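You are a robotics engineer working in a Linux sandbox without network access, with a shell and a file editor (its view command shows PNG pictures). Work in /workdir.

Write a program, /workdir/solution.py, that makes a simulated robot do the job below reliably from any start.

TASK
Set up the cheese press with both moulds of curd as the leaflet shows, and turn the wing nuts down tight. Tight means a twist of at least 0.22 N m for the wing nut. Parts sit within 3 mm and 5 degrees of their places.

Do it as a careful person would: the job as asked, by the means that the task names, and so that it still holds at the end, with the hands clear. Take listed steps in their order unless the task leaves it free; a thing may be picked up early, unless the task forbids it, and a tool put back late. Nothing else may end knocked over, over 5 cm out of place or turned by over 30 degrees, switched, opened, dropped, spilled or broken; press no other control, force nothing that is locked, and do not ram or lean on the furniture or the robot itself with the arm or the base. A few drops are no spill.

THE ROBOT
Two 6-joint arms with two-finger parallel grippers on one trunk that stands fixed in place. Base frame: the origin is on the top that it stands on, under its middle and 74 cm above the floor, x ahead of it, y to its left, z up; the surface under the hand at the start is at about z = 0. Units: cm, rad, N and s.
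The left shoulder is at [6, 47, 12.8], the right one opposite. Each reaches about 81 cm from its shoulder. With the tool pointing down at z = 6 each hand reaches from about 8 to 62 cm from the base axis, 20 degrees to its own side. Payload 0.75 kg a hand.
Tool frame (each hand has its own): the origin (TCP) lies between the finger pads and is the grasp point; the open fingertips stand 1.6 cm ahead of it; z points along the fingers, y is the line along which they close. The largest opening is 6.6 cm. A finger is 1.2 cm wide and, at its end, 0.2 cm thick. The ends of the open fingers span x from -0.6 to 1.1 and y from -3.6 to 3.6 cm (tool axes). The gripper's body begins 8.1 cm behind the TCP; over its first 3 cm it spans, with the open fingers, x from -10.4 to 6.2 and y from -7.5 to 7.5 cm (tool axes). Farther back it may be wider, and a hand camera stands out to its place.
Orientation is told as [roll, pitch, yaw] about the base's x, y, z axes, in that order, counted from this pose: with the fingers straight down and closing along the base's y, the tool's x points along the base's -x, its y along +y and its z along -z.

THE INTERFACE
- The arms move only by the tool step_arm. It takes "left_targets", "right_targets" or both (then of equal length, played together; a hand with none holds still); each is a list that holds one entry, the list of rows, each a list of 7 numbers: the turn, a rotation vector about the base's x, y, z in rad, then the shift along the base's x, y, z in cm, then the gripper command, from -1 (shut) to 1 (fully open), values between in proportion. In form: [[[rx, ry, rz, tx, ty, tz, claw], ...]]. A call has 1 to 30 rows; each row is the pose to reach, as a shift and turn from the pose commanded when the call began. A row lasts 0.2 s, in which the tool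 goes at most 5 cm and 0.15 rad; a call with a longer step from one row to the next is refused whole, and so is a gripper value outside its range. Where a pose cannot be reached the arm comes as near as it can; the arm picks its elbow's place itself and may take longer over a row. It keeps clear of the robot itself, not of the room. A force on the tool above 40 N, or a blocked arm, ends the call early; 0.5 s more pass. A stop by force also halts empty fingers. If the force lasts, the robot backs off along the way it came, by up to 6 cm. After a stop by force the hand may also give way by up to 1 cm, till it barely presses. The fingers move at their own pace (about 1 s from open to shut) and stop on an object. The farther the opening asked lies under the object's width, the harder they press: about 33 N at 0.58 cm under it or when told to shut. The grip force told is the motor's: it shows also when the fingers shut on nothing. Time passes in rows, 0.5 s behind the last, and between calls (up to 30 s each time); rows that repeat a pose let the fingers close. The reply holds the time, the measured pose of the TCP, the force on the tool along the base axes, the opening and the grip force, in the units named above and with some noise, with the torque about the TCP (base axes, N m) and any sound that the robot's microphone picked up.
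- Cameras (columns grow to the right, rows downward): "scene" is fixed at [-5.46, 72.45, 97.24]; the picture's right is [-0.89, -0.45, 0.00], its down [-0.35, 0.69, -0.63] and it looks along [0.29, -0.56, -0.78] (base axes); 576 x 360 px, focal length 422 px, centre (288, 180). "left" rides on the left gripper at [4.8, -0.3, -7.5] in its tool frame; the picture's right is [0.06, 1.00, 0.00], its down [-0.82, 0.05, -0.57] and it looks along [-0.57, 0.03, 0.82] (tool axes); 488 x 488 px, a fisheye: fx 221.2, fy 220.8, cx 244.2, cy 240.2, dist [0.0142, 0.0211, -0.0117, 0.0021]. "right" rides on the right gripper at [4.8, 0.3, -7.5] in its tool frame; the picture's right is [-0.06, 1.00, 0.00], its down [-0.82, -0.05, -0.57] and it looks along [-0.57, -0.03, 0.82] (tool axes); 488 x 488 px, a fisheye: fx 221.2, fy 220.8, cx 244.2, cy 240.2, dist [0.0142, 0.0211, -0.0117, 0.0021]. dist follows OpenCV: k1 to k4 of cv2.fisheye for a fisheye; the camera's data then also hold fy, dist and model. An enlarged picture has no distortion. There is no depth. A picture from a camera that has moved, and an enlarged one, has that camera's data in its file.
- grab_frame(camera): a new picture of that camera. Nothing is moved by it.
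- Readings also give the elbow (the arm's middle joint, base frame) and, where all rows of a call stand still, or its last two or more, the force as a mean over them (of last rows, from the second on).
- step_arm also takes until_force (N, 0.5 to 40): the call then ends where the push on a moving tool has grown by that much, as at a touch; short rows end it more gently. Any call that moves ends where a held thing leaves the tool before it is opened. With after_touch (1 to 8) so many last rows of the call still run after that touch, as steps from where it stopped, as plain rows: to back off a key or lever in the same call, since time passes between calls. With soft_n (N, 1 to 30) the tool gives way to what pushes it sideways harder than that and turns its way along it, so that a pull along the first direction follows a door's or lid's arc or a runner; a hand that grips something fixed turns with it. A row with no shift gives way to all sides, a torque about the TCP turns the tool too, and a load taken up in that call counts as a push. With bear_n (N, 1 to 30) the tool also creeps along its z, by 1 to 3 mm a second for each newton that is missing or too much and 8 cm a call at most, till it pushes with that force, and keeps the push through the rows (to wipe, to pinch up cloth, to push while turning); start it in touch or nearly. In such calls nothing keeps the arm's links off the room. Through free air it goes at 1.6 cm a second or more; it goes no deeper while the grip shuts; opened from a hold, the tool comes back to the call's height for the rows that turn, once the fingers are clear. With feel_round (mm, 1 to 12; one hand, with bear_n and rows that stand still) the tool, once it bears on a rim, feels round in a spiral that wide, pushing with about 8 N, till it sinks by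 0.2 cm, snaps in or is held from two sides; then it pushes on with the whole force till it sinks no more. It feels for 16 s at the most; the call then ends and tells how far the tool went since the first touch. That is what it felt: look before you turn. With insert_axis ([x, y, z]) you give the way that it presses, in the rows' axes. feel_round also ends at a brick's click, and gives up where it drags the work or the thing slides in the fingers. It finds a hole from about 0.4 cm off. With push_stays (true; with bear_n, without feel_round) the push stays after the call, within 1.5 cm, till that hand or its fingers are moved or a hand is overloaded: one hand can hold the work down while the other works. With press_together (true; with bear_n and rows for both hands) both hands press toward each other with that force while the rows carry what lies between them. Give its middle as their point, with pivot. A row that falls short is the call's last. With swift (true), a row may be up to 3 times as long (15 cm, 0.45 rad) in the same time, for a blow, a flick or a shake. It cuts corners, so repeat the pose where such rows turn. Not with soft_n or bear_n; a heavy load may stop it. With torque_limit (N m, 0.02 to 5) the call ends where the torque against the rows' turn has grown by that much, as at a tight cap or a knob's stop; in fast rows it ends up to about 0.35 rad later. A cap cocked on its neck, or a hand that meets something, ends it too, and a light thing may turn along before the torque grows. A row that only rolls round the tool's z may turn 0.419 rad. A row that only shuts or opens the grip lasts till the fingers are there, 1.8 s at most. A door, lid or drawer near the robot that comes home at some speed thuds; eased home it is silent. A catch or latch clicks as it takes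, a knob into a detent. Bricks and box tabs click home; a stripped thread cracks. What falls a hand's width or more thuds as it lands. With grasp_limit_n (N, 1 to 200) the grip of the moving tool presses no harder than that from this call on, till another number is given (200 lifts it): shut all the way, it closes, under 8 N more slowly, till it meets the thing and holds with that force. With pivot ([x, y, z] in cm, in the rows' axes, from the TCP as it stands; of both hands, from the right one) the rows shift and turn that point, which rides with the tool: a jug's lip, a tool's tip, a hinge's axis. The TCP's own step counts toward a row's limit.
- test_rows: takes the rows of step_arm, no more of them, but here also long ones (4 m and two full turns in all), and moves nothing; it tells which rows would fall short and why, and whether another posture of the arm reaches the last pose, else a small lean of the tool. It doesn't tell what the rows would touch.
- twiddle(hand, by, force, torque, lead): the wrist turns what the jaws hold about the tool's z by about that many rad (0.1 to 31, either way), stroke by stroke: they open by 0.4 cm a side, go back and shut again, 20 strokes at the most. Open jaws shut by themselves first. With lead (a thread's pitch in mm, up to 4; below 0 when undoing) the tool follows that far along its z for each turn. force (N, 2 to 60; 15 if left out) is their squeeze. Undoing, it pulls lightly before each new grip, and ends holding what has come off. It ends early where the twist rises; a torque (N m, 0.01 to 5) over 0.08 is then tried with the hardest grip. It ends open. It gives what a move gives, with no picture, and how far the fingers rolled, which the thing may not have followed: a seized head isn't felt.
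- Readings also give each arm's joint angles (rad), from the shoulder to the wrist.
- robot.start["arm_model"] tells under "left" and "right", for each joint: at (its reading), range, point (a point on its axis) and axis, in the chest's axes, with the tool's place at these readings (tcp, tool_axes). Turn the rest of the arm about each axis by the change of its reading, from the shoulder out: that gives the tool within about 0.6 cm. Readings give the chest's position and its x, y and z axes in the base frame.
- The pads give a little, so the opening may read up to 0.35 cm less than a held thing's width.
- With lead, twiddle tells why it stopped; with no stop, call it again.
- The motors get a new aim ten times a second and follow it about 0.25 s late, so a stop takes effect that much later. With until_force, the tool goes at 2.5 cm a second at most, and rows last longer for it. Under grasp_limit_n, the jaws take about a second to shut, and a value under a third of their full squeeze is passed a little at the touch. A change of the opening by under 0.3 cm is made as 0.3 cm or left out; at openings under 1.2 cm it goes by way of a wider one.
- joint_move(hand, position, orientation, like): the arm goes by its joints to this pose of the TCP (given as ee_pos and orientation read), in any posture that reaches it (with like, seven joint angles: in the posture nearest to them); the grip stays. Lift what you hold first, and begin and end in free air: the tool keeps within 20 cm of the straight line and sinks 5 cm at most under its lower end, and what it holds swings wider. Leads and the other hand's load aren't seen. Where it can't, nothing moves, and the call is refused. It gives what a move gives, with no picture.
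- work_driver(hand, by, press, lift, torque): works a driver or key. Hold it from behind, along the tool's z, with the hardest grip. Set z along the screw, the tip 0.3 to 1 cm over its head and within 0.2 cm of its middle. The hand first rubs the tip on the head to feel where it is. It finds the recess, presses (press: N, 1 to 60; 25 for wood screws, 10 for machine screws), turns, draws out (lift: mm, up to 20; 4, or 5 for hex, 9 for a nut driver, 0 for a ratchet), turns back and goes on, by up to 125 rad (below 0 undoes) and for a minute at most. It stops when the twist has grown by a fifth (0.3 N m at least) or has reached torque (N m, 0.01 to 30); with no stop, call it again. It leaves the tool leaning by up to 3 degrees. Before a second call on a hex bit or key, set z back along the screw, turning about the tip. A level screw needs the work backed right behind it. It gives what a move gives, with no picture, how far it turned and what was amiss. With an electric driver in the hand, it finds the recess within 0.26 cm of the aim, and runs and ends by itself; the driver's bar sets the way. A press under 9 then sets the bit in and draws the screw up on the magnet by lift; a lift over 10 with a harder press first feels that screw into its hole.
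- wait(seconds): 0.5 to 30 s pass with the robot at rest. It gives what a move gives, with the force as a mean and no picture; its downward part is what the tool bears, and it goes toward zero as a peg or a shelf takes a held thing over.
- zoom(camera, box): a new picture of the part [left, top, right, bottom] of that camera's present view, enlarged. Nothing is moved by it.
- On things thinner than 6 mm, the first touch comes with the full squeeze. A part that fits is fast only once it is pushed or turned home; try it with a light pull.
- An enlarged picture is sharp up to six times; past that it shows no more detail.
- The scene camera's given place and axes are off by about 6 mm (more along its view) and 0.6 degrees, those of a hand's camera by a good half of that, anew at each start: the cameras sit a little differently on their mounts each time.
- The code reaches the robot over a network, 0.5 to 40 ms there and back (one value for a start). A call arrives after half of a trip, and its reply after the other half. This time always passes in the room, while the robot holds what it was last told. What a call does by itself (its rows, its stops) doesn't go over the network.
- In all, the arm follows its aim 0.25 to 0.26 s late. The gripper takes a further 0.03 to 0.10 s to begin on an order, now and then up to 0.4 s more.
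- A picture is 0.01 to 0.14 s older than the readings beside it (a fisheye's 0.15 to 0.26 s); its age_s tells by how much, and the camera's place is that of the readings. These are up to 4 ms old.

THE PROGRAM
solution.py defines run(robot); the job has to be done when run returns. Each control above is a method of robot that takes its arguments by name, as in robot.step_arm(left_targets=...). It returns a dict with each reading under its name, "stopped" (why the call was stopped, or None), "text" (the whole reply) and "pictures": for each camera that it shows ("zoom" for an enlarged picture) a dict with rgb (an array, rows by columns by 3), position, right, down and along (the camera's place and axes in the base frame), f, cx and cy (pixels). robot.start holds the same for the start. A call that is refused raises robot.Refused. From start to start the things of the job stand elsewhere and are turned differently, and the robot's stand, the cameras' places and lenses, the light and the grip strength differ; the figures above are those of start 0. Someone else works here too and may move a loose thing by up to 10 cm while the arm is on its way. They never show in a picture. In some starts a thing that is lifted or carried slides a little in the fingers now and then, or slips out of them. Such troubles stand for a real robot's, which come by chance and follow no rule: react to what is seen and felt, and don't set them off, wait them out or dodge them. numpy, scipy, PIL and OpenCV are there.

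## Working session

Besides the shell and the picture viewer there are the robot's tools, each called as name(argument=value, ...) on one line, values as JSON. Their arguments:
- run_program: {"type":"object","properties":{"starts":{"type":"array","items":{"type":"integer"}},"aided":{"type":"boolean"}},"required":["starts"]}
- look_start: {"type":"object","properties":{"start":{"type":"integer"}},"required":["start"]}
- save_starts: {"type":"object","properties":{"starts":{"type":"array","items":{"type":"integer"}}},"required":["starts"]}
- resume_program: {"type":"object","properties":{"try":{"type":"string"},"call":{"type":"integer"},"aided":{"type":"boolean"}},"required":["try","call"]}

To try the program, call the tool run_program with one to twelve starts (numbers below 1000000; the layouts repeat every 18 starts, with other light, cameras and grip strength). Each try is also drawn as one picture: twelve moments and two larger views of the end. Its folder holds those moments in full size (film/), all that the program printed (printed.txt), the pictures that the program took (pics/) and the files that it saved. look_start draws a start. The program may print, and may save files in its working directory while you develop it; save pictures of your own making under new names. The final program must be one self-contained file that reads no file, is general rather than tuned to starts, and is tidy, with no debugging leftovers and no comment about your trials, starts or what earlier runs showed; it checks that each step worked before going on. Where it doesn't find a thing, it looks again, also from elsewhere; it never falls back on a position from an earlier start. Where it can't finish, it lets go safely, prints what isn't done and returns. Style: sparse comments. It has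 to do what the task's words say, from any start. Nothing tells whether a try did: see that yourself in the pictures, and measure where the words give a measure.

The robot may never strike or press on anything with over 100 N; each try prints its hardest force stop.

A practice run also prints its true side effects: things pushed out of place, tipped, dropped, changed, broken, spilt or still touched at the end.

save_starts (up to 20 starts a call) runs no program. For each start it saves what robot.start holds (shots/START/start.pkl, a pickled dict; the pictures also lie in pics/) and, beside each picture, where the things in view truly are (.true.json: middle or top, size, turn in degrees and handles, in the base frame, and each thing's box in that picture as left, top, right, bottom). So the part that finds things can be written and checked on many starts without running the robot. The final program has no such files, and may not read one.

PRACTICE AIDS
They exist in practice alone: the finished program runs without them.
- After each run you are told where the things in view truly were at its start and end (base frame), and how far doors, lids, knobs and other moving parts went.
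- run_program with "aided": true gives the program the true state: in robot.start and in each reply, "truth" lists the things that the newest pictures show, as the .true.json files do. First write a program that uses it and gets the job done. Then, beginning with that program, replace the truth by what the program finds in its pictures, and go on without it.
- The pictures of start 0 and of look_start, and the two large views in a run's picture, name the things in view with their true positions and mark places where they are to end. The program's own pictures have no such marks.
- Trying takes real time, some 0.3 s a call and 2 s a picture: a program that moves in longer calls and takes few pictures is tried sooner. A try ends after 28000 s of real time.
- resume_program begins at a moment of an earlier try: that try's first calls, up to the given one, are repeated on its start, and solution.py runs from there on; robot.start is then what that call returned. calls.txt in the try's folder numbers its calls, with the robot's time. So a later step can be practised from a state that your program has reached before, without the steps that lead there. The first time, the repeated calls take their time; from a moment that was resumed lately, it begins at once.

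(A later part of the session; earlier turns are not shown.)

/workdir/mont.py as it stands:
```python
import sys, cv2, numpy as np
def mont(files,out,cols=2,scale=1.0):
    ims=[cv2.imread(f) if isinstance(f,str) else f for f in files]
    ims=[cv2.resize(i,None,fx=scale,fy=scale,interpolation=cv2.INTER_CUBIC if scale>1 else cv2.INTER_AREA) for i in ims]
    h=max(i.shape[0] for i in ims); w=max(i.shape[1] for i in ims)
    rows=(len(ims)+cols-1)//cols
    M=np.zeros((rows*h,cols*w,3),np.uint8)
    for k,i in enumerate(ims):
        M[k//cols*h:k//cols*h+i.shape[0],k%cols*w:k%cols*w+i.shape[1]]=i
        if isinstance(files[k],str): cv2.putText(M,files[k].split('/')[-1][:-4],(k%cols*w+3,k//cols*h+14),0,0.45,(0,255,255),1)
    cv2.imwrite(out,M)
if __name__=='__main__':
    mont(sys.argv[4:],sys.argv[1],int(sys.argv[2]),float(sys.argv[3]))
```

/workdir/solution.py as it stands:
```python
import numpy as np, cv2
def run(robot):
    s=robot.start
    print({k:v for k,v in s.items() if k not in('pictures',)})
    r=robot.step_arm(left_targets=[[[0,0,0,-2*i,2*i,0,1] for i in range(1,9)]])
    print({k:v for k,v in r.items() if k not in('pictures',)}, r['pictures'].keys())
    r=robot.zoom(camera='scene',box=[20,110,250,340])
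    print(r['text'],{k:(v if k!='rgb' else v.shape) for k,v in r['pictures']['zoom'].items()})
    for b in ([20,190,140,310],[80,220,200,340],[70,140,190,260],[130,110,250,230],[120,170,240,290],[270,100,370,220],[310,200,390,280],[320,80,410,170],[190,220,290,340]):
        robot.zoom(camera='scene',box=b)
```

View /workdir/tmp/a.png

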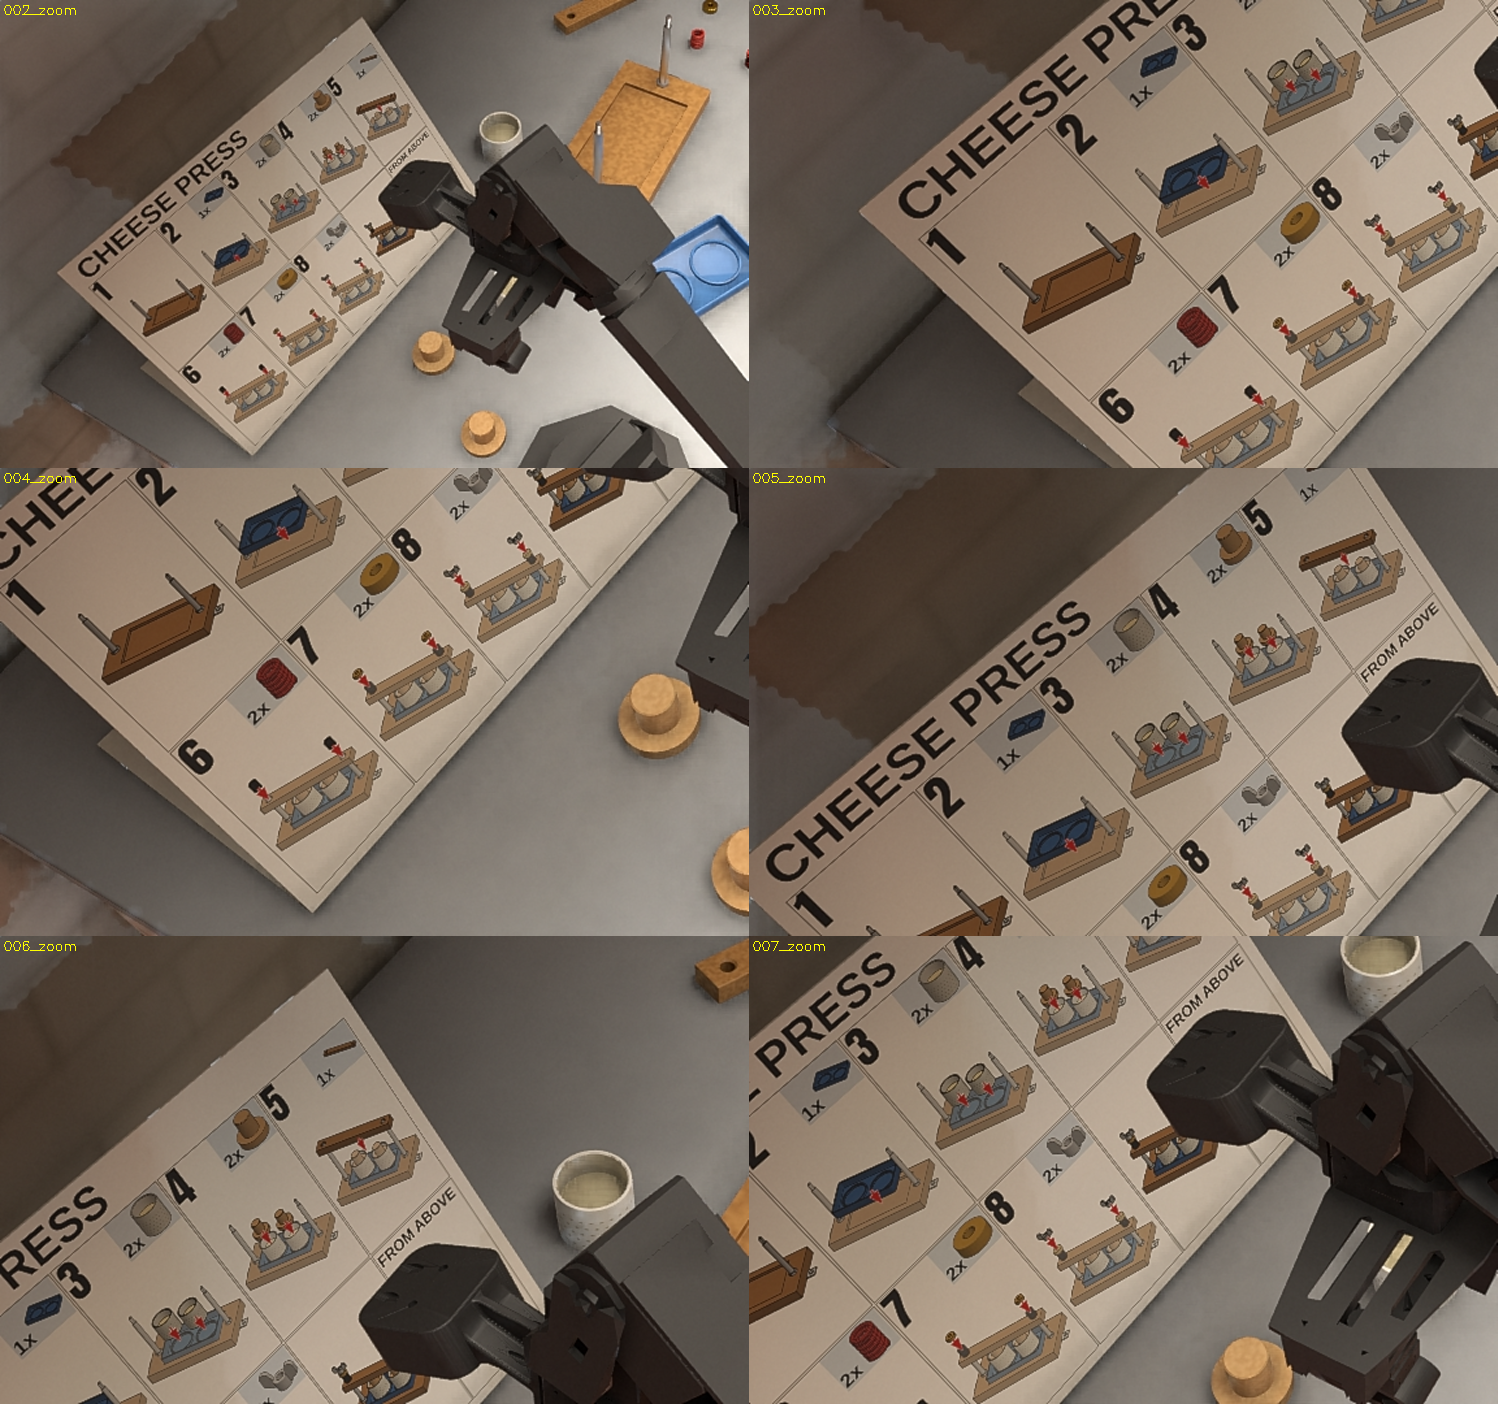

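View /workdir/tmp/b.png

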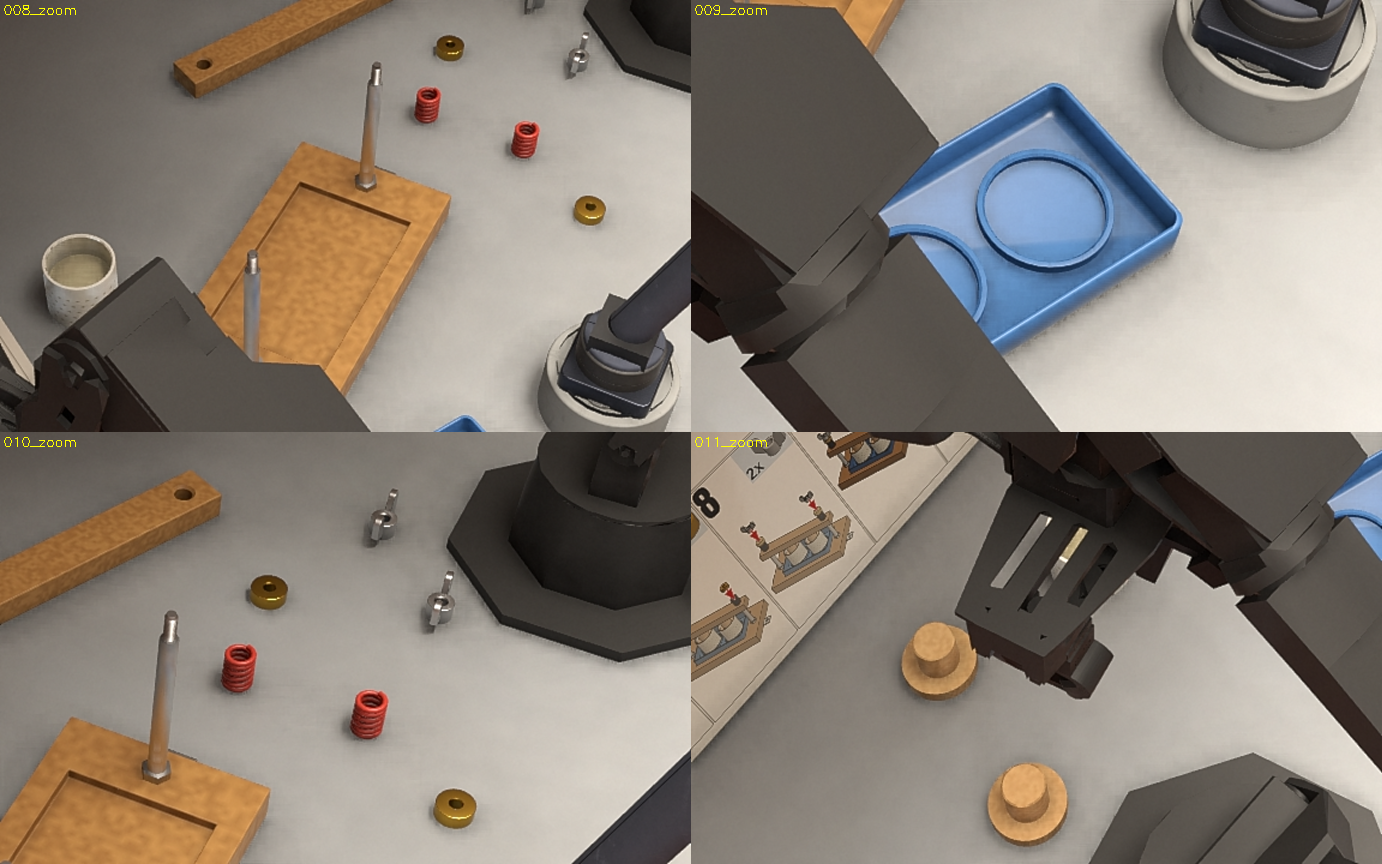

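```bash
cd /workdir; python3 - <<'E'
import pickle, json, numpy as np, cv2
from mont import mont
ims=[]
for s in range(18):
    d=pickle.load(open(f'shots/{s}/start.pkl','rb'))
    ims.append(d['pictures']['scene']['rgb'][:,:,::-1].copy())
    cv2.putText(ims[-1],str(s),(5,25),0,0.8,(0,255,255),2)
    T={}
    for c in ('scene','left','right'):
        for t in json.load(open(f'shots/{s}/pics/000_{c}.true.json'))['things']:
            T[(t['name'],tuple(t['centre']))]=t
    print(s,d['left_ee_pos'],d['right_ee_pos'],d['chest position'],d['pictures']['scene']['position'],d['pictures']['scene']['f'], d['arm_model']['left']['point'][1])
    print('   ',' | '.join(f"{k[0].split()[-1]} {k[1][0]:.0f},{k[1][1]:.0f},{t['yaw']:.0f}" for k,t in sorted(T.items())))
    if s in(0,1,2,3): print(sorted(set((t['name'],tuple(t['size'])) for t in T.values())))
mont(ims[:9],'tmp/a.png',3,1);mont(ims[9:],'tmp/b.png',3,1)
E
```

```text
0 [29.36, 29.88, 33.6] [30.02, -46.98, 32.44] [-0.01, -0.0, 12.81] [-5.46 72.45 97.24] 422.1 [6.0, 47.0, 0.0]
    mould 27,29,-77 | mould 41,10,-82 | follower 22,46,-92 | follower 32,41,-88 | leaflet 51,38,-96 | bar 40,-28,-117 | spring 15,-23,-104 | spring 24,-23,-100 | collar 7,-18,-107 | collar 26,-32,-130 | jug 63,-50,-75 | pan 8,17,-119 | nut 14,-36,-85 | nut 21,-42,-88
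[('cheese mould', (5.8, 5.8, 5.2)), ('follower', (5.0, 5.0, 4.0)), ('leaflet', (42.0, 19.3, 26.5)), ('press bar', (26.0, 3.6, 2.0)), ('press spring', (2.2, 2.1, 3.0)), ('spring collar', (2.6, 2.5, 1.0)), ('water jug', (17.5, 11.9, 21.0)), ('whey pan', (17.0, 10.0, 2.4)), ('wing nut', (4.4, 1.8, 2.5))]
1 [27.29, 37.49, 28.55] [30.02, -47.03, 32.41] [0.02, 0.0, 12.8] [  3.35  68.96 104.53] 448.7 [6.0, 47.0, 0.0]
    mould 37,31,-59 | mould 40,40,-62 | follower 24,49,-98 | follower 36,49,-103 | leaflet 56,48,-92 | bar 50,-10,-114 | spring 18,1,-89 | spring 20,-6,-84 | collar 16,-15,-77 | collar 25,-19,-103 | pan 22,35,-99 | nut 14,-29,-72 | nut 18,-22,-71
[('cheese mould', (5.8, 5.8, 5.2)), ('follower', (5.0, 5.0, 4.0)), ('leaflet', (42.0, 19.3, 26.5)), ('press bar', (26.0, 3.6, 2.0)), ('press spring', (2.2, 2.1, 3.0)), ('spring collar', (2.6, 2.5, 1.0)), ('whey pan', (17.0, 10.0, 2.4)), ('wing nut', (4.4, 1.8, 2.5))]
2 [30.7, 32.44, 28.55] [30.0, -46.95, 32.42] [0.02, 0.0, 12.8] [ -2.53  -4.08 116.01] 433.6 [6.0, 47.0, 0.0]
    mould 44,11,-103 | mould 45,27,-101 | follower 37,43,-69 | follower 45,38,-64 | leaflet 62,17,-93 | bar 39,-34,-99 | spring 19,-12,-76 | spring 26,-17,-70 | collar 21,-27,-108 | collar 27,-28,-64 | jug 68,-50,-75 | pan 17,28,-116 | nut 13,-36,-89 | nut 31,-40,-69
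[('cheese mould', (5.8, 5.8, 5.2)), ('follower', (5.0, 5.0, 4.0)), ('leaflet', (42.0, 19.3, 26.5)), ('press bar', (26.0, 3.6, 2.0)), ('press spring', (2.2, 2.1, 3.0)), ('spring collar', (2.6, 2.5, 1.0)), ('water jug', (17.5, 11.9, 21.0)), ('whey pan', (17.0, 10.0, 2.4)), ('wing nut', (4.4, 1.8, 2.5))]
3 [30.56, 28.71, 34.33] [30.03, -47.02, 32.41] [-0.01, -0.01, 12.8] [-19.32  -8.89 117.11] 494.5 [6.0, 47.0, 0.0]
    mould 27,22,-107 | mould 35,18,-89 | follower 26,33,-93 | follower 35,32,-54 | leaflet 55,31,-94 | bar 37,-30,-118 | spring 19,-24,-95 | spring 24,-22,-70 | collar 19,-29,-81 | collar 24,-30,-83 | jug 63,-50,-75 | pan 13,18,-124 | nut 5,-33,-60 | nut 21,-42,-66
[('cheese mould', (5.8, 5.8, 5.2)), ('follower', (5.0, 5.0, 4.0)), ('leaflet', (42.0, 19.3, 26.5)), ('press bar', (26.0, 3.6, 2.0)), ('press spring', (2.2, 2.1, 3.0)), ('spring collar', (2.6, 2.5, 1.0)), ('water jug', (17.5, 11.9, 21.0)), ('whey pan', (17.0, 10.0, 2.4)), ('wing nut', (4.4, 1.8, 2.5))]
4 [32.97, 25.8, 28.43] [30.03, -47.04, 32.42] [-0.0, -0.0, 12.78] [-26.66   2.01 148.13] 494.5 [6.0, 47.0, 0.0]
    mould 32,25,-90 | mould 32,16,-91 | follower 22,39,-93 | follower 32,34,-83 | leaflet 48,32,-96 | bar 36,-33,-79 | spring 9,-22,-69 | spring 21,-25,-120 | collar 18,-32,-71 | collar 29,-31,-79 | jug 63,-55,-75 | pan 21,23,-84 | nut 9,-31,-76 | nut 23,-43,-76
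5 [29.64, 29.67, 31.98] [30.0, -47.0, 32.45] [-0.0, 0.01, 12.81] [-7.7  75.6  85.88] 459.7 [6.0, 47.0, 0.0]
    mould 33,31,-89 | mould 36,22,-92 | follower 27,40,-62 | follower 36,43,-95 | leaflet 59,30,-106 | bar 41,-24,-102 | spring 20,-25,-122 | spring 24,-23,-72 | collar 27,-34,-71 | collar 31,-27,-116 | jug 68,-50,-75 | pan 15,20,-52 | nut 21,-42,-110 | nut 34,-43,-74
6 [35.53, 34.02, 28.43] [30.04, -46.94, 32.38] [0.0, 0.01, 12.81] [-5.91 59.57 95.26] 422.8 [6.0, 47.0, 0.0]
    mould 34,24,-84 | mould 43,16,-99 | follower 29,47,-114 | follower 35,39,-80 | leaflet 63,26,-90 | bar 46,-27,-111 | spring 12,-13,-94 | spring 18,-15,-56 | collar 11,-24,-77 | collar 18,-30,-116 | jug 68,-50,-75 | pan 16,25,-111 | nut 19,-37,-109 | nut 26,-42,-87
7 [34.4, 33.1, 28.51] [30.04, -46.92, 32.42] [0.01, 0.0, 12.79] [-13.25  -1.28 114.03] 494.5 [6.0, 47.0, 0.0]
    mould 26,25,-71 | mould 32,16,-113 | follower 22,38,-72 | follower 30,33,-93 | leaflet 49,13,-94 | bar 40,-33,-90 | spring 15,-26,-66 | spring 24,-23,-84 | collar 21,-36,-96 | collar 32,-24,-123 | jug 63,-55,-75 | pan 13,20,-97 | nut 7,-33,-87 | nut 34,-47,-94
8 [29.4, 33.57, 28.56] [30.01, -46.98, 32.4] [0.02, 0.0, 12.8] [-37.75 -51.57  94.06] 425.8 [6.0, 47.0, 0.0]
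    mould 26,20,-79 | mould 29,29,-113 | follower 22,44,-87 | follower 30,38,-116 | leaflet 48,36,-88 | bar 31,-32,-69 | spring 3,-15,-123 | spring 30,-16,-55 | collar 7,-23,-120 | collar 15,-29,-100 | jug 58,-50,-75 | pan 9,26,-116 | nut 5,-33,-71 | nut 18,-36,-74
9 [33.6, 45.57, 28.51] [30.03, -46.89, 32.38] [0.0, 0.0, 12.8] [ -5.31   7.04 118.7 ] 386.2 [6.0, 47.0, 0.0]
    mould 22,32,-61 | mould 29,21,-118 | follower 30,46,-102 | follower 32,36,-67 | leaflet 52,24,-82 | bar 36,-26,-95 | spring 19,-21,-84 | spring 23,-25,-95 | collar 12,-25,-59 | collar 17,-30,-88 | jug 63,-50,-75 | pan 8,19,-87 | nut 12,-32,-101 | nut 23,-37,-45
10 [28.12, 34.38, 28.51] [30.0, -47.0, 32.41] [0.02, 0.0, 12.8] [-26.53  29.36 151.27] 494.5 [6.0, 47.0, 0.0]
    mould 24,20,-123 | mould 30,30,-64 | follower 17,38,-97 | follower 28,42,-68 | leaflet 50,37,-97 | bar 39,-16,-117 | spring 14,-24,-51 | spring 26,-19,-88 | collar 18,-29,-70 | collar 25,-28,-75 | jug 58,-50,-75 | pan 9,22,-110 | nut 9,-32,-101 | nut 18,-39,-115
11 [29.95, 37.98, 28.53] [30.03, -47.0, 32.42] [0.0, 0.02, 12.8] [-40.06 108.79 104.34] 494.5 [6.0, 47.0, 0.0]
    mould 36,42,-99 | mould 37,32,-96 | follower 27,50,-99 | follower 38,52,-99 | leaflet 55,51,-95 | bar 47,-22,-118 | spring 24,-8,-58 | spring 34,-16,-103 | collar 12,-8,-118 | collar 28,-18,-81 | pan 15,26,-123 | nut 19,-16,-68 | nut 23,-25,-60
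12 [33.92, 41.3, 28.51] [30.05, -47.11, 32.4] [-0.0, 0.0, 12.8] [ -8.73 -26.5  110.56] 397.9 [6.0, 47.0, 0.0]
    mould 35,21,-68 | mould 36,32,-99 | follower 21,40,-60 | follower 37,40,-98 | leaflet 57,20,-91 | bar 41,-29,-94 | spring 12,-14,-70 | spring 23,-23,-63 | collar 12,-20,-72 | collar 23,-28,-81 | jug 68,-50,-75 | pan 18,20,-122 | nut 10,-33,-100 | nut 25,-37,-56
13 [30.14, 29.08, 32.53] [30.04, -47.0, 32.44] [-0.01, -0.01, 12.81] [-19.84 -22.91 111.27] 478.5 [6.0, 47.0, 0.0]
    mould 28,14,-103 | mould 31,23,-99 | follower 13,32,-68 | follower 27,36,-111 | leaflet 47,23,-90 | bar 37,-33,-93 | spring 8,-21,-62 | spring 25,-25,-116 | collar 16,-31,-91 | collar 27,-32,-110 | jug 58,-55,-75 | pan 7,18,-77 | nut 2,-35,-47 | nut 31,-42,-82
14 [26.76, 40.16, 28.54] [30.03, -47.0, 32.4] [-0.0, 0.01, 12.81] [-30.44 -27.15 149.43] 494.5 [6.0, 47.0, 0.0]
    mould 22,30,-62 | mould 32,24,-81 | follower 22,38,-111 | follower 32,48,-87 | leaflet 48,39,-88 | bar 36,-26,-115 | spring 9,-2,-121 | spring 14,-10,-59 | collar 14,-20,-81 | collar 21,-27,-120 | jug 63,-45,-75 | pan 7,22,-89 | nut 9,-30,-111 | nut 18,-34,-73
15 [27.55, 35.19, 28.53] [30.01, -47.04, 32.41] [-0.0, -0.01, 12.8] [-13.22  -9.72 113.93] 412.8 [6.0, 47.0, 0.0]
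    mould 37,28,-118 | mould 38,41,-100 | follower 27,55,-99 | follower 39,53,-95 | leaflet 56,28,-98 | bar 46,-9,-114 | spring 19,-1,-107 | spring 32,-12,-58 | collar 12,-8,-81 | collar 19,-8,-58 | pan 25,38,-87 | nut 20,-31,-67 | nut 25,-31,-97
16 [30.76, 28.47, 28.44] [30.05, -46.98, 32.4] [-0.01, -0.01, 12.78] [ -6.29  20.47 116.07] 457.4 [6.0, 47.0, 0.0]
    mould 36,9,-51 | mould 40,27,-79 | follower 25,39,-106 | follower 34,36,-51 | leaflet 58,26,-90 | bar 34,-33,-102 | spring 21,-24,-58 | spring 22,-29,-88 | collar 13,-27,-95 | collar 16,-21,-117 | jug 63,-55,-75 | pan 13,18,-77 | nut 13,-34,-84 | nut 21,-40,-78
17 [34.0, 43.11, 28.48] [30.04, -46.98, 32.43] [0.01, 0.01, 12.79] [-39.25  -3.95 153.84] 494.5 [6.0, 47.0, 0.0]
    mould 27,26,-82 | mould 30,34,-88 | follower 22,47,-77 | follower 32,47,-109 | leaflet 52,42,-102 | bar 33,-25,-77 | spring 21,-15,-80 | spring 36,-8,-53 | collar 8,-13,-108 | collar 24,-22,-53 | jug 63,-45,-75 | pan 8,22,-89 | nut 6,-27,-55 | nut 17,-32,-102
```

View /workdir/tmp/a.png

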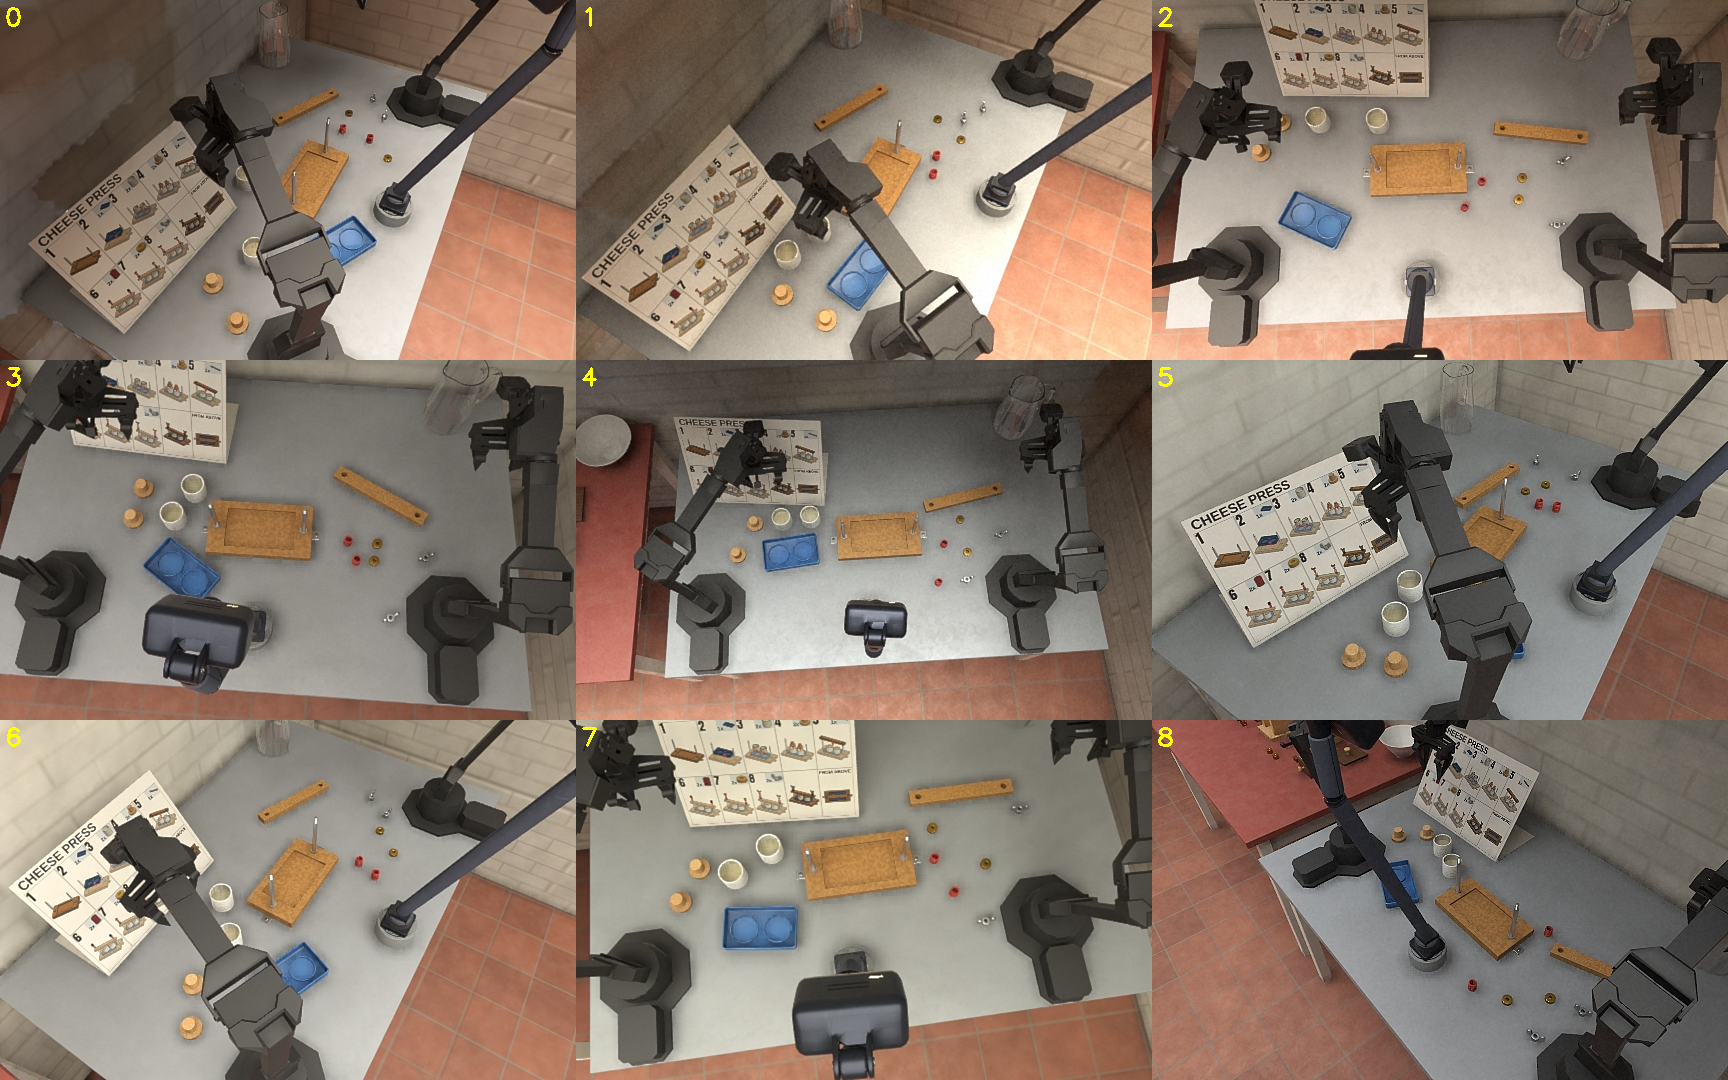

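View /workdir/tmp/b.png

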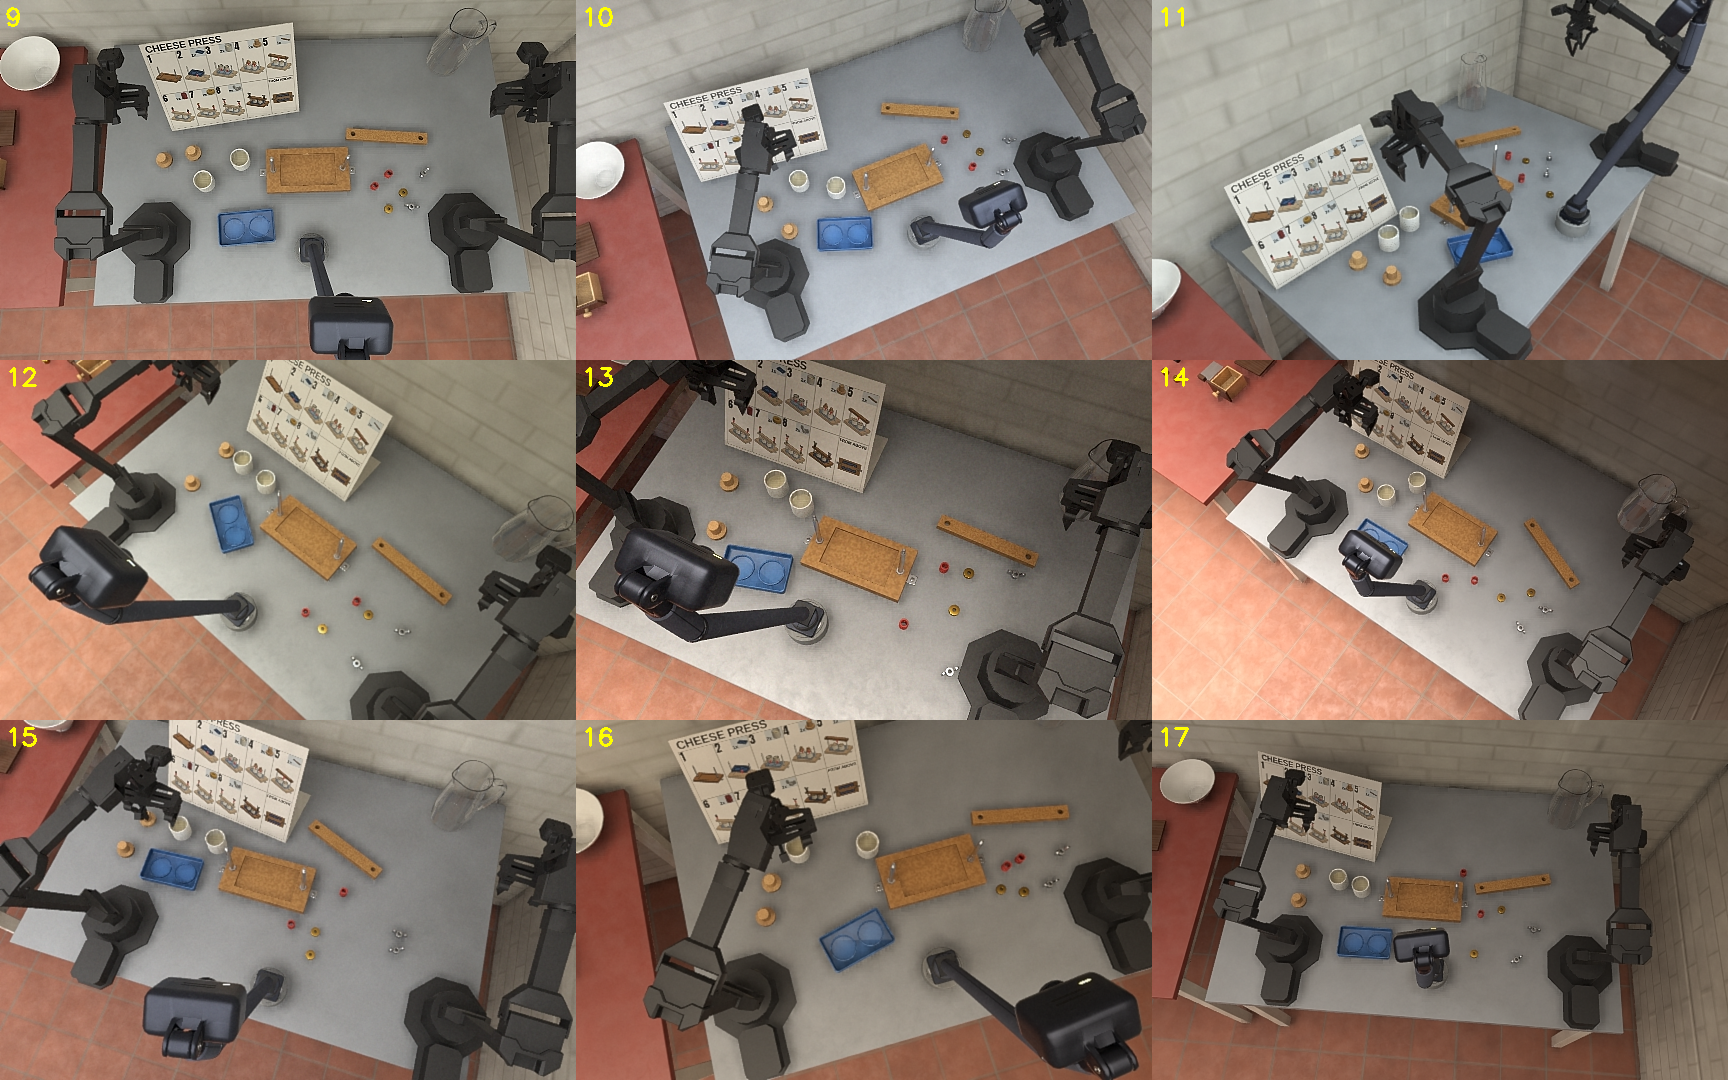

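```bash
cd /workdir; cat > ortho.py <<'E'
import pickle, json, numpy as np, cv2
from mont import mont
def proj(p,P):
    d=P-p['position']; x=d@p['right'];y=d@p['down'];z=d@p['along']
    return np.stack([p['f']*x/z+p['cx'],p['f']*y/z+p['cy']],-1)
ims=[]
for s in range(18):
    d=pickle.load(open(f'shots/{s}/start.pkl','rb'))
    p=d['pictures']['scene']
    res=0.25
    X,Y=np.meshgrid(np.arange(65,-10,-res),np.arange(62,-56,-res),indexing='ij')
    uv=proj(p,np.stack([X,Y,X*0+2],-1)).astype(np.float32)
    im=cv2.remap(p['rgb'][:,:,::-1].copy(),uv[...,0]-.5,uv[...,1]-.5,cv2.INTER_LINEAR)
    for sy in (47,-47):
        cv2.circle(im,(int((62-sy)/res),int((65-6)/res)),int(56/res),(0,255,0),1)
    cv2.putText(im,str(s),(5,25),0,0.8,(0,255,255),2)
    ims.append(im)
mont(ims,'tmp/a.png',4,1)
E
python3 ortho.py
```

```text
(no output)
```

View /workdir/tmp/a.png

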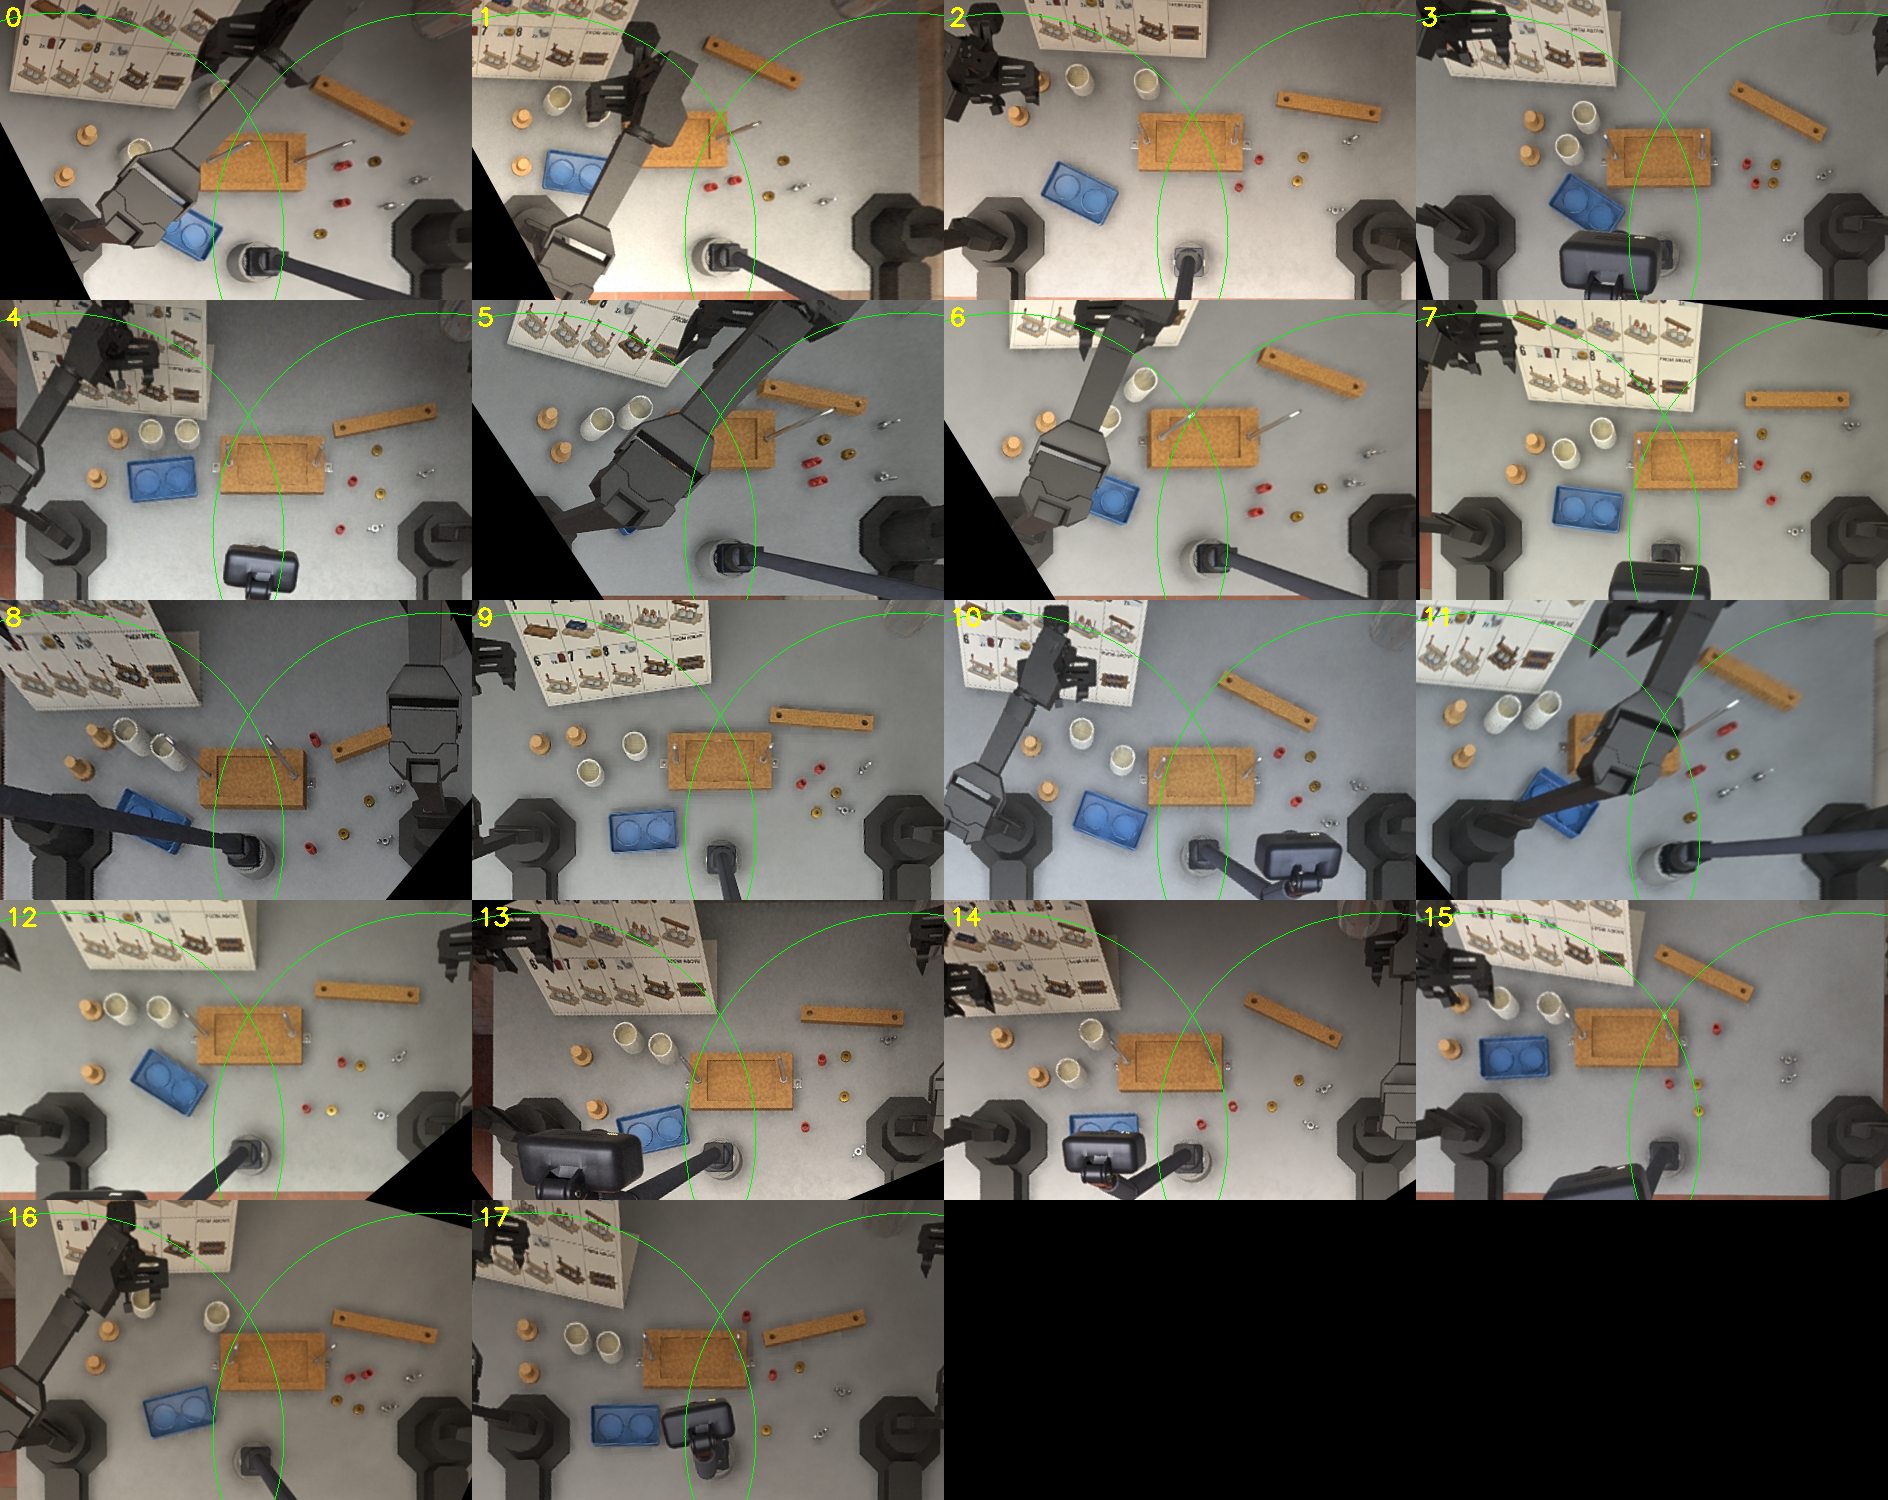

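```bash
cd /workdir; mkdir -p dev; cat > dev/x_lib.py <<'E'
import numpy as np, cv2, pickle
from scipy.spatial.transform import Rotation as Rot
R0=np.diag([-1.,1.,-1.])
def rpy(r,p,y): return Rot.from_euler('xyz',[r,p,y]).as_matrix()@R0
LOG=[]
class X:
    def __init__(s,robot):
        s.robot=robot; s.r=robot.start; s.grip={'left':1.,'right':1.}; s.n=0
    def pose(s,h): return np.array(s.r[h+'_ee_pos']), rpy(*s.r[h+'_orientation'])
    def call(s,name,**k):
        r=getattr(s.robot,name)(**k); s.n+=1
        if 'left_ee_pos' in r: s.r=r
        LOG.append((s.n,name,k,r)); return r
    def rel(s,h,d,rv=(0,0,0),grip=None,step=4.,hold=0,**k):
        if grip is not None: s.grip[h]=grip
        d=np.array(d,float);rv=np.array(rv,float)
        n=max(1,int(np.ceil(max(np.linalg.norm(d)/step,np.linalg.norm(rv)/0.14))))
        rows=[[*(rv*i/n),*(d*i/n),s.grip[h]] for i in range(1,n+1)]
        rows+= [rows[-1]]*hold
        return s.call('step_arm',**{h+'_targets':[[[float(v) for v in r] for r in rows]]},**k)
    def go(s,h,p,R=None,it=1,**k):
        for i in range(it):
            p0,R0_=s.pose(h)
            rv=Rot.from_matrix(R@R0_.T).as_rotvec() if R is not None else (0,0,0)
            r=s.rel(h,np.array(p)-p0,rv,**k)
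        return r
    def show(s,h,tag=''):
        r=s.r; print(s.n,tag,r['time_s'],r[h+'_ee_pos'],r[h+'_orientation'],r[h+'_wrist_force'],r[h+'_torque'],r[h+'_grip_width'],r[h+'_finger_force'],r['stopped'])
    def pic(s,c): return s.call('grab_frame',camera=c)['pictures'][c]
    def zoom(s,c,box): return s.call('zoom',camera=c,box=[float(b) for b in box])['pictures']['zoom']
    def zoom_at(s,c,pic,P,size):
        u=proj(pic,np.array(P,float))
        W,H=(576,360) if c=='scene' else (488,488)
        w=size;hh=size*H/W
        x=np.clip(u[0]-w/2,0,W-w);y=np.clip(u[1]-hh/2,0,H-hh)
        return s.zoom(c,[x,y,x+w,y+hh])
    def save(s): pickle.dump(LOG,open('log.pkl','wb'))
def proj(p,P):
    d=P-p['position']; x=d@p['right'];y=d@p['down'];z=d@p['along']
    if 'dist' in p and p['dist'] is not None:
        r=np.hypot(x,y)+1e-9; t=np.arctan2(r,z); k=p['dist']
        td=t*(1+k[0]*t**2+k[1]*t**4+k[2]*t**6+k[3]*t**8)
        return np.stack([p['f']*td*x/r+p['cx'],p['fy']*td*y/r+p['cy']],-1)
    return np.stack([p['f']*x/z+p['cx'],p['f']*y/z+p['cy']],-1)
E
cat > dev/x1.py <<'E'
def run(robot):
    x=X(robot); h='right'
    sc=robot.start['pictures']['scene']
    for P,sz in (([25,-5.5,4],170),([25,-16,5],96),([25,5,5],96),([13,20,1],120),([29,20,3],96),([26,35,2],96),([40,-33,1],140),([20,-27,1],96)):
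        x.zoom_at('scene',sc,P,sz)
    r=x.pic(h); print(x.r['text']); print(LOG[-1][3]['text'])
    for p,yaw in (([27,-20,22],1.0),([25,-16,17.5],1.57),([25,-16,17.5],0.0),([25,-8,20],1.2)):
        x.go(h,p,rpy(0,0,yaw)); x.show(h,str(p)); x.go(h,p,rpy(0,0,yaw)); x.show(h)
        pic=x.pic(h)
        x.zoom_at(h,pic,[25,-16.5,12],100)
        x.zoom_at(h,pic,[25,-10,3],200)
    print(LOG[-1][3]['text'])
    for d in ([0.1,0,0],)*5+([-0.1,0,0],)*8+([0,0.1,0],)*6+([0,-0.1,0],)*8+([0,0,.1],)*6+([0,0,-.1],)*8:
        x.rel(h,d); x.show(h,str(d))
    print(x.r['text'])
    for P,yaw in (([24,-23,1.5],0.3),([32,-24,.5],0.3),([34,-47,1.3],0),([40,-23,1],0)):
        x.go(h,[P[0],P[1]-3,20],rpy(0,0,yaw))
        x.go(h,[P[0]+1,P[1],7],rpy(0,0,yaw),it=2); x.show(h)
        pic=x.pic(h); x.zoom_at(h,pic,P,130)
        x.rel(h,[0,0,10])
    x.rel(h,[0,0,0],grip=-1); x.show(h);x.pic(h); x.zoom(h,[144,110,344,310])
    x.rel(h,[0,0,0],grip=-.3); x.show(h);x.pic(h); x.zoom(h,[144,110,344,310])
    x.save()
E
cat dev/x_lib.py dev/x1.py > solution.py
```

```text
(no output)
```

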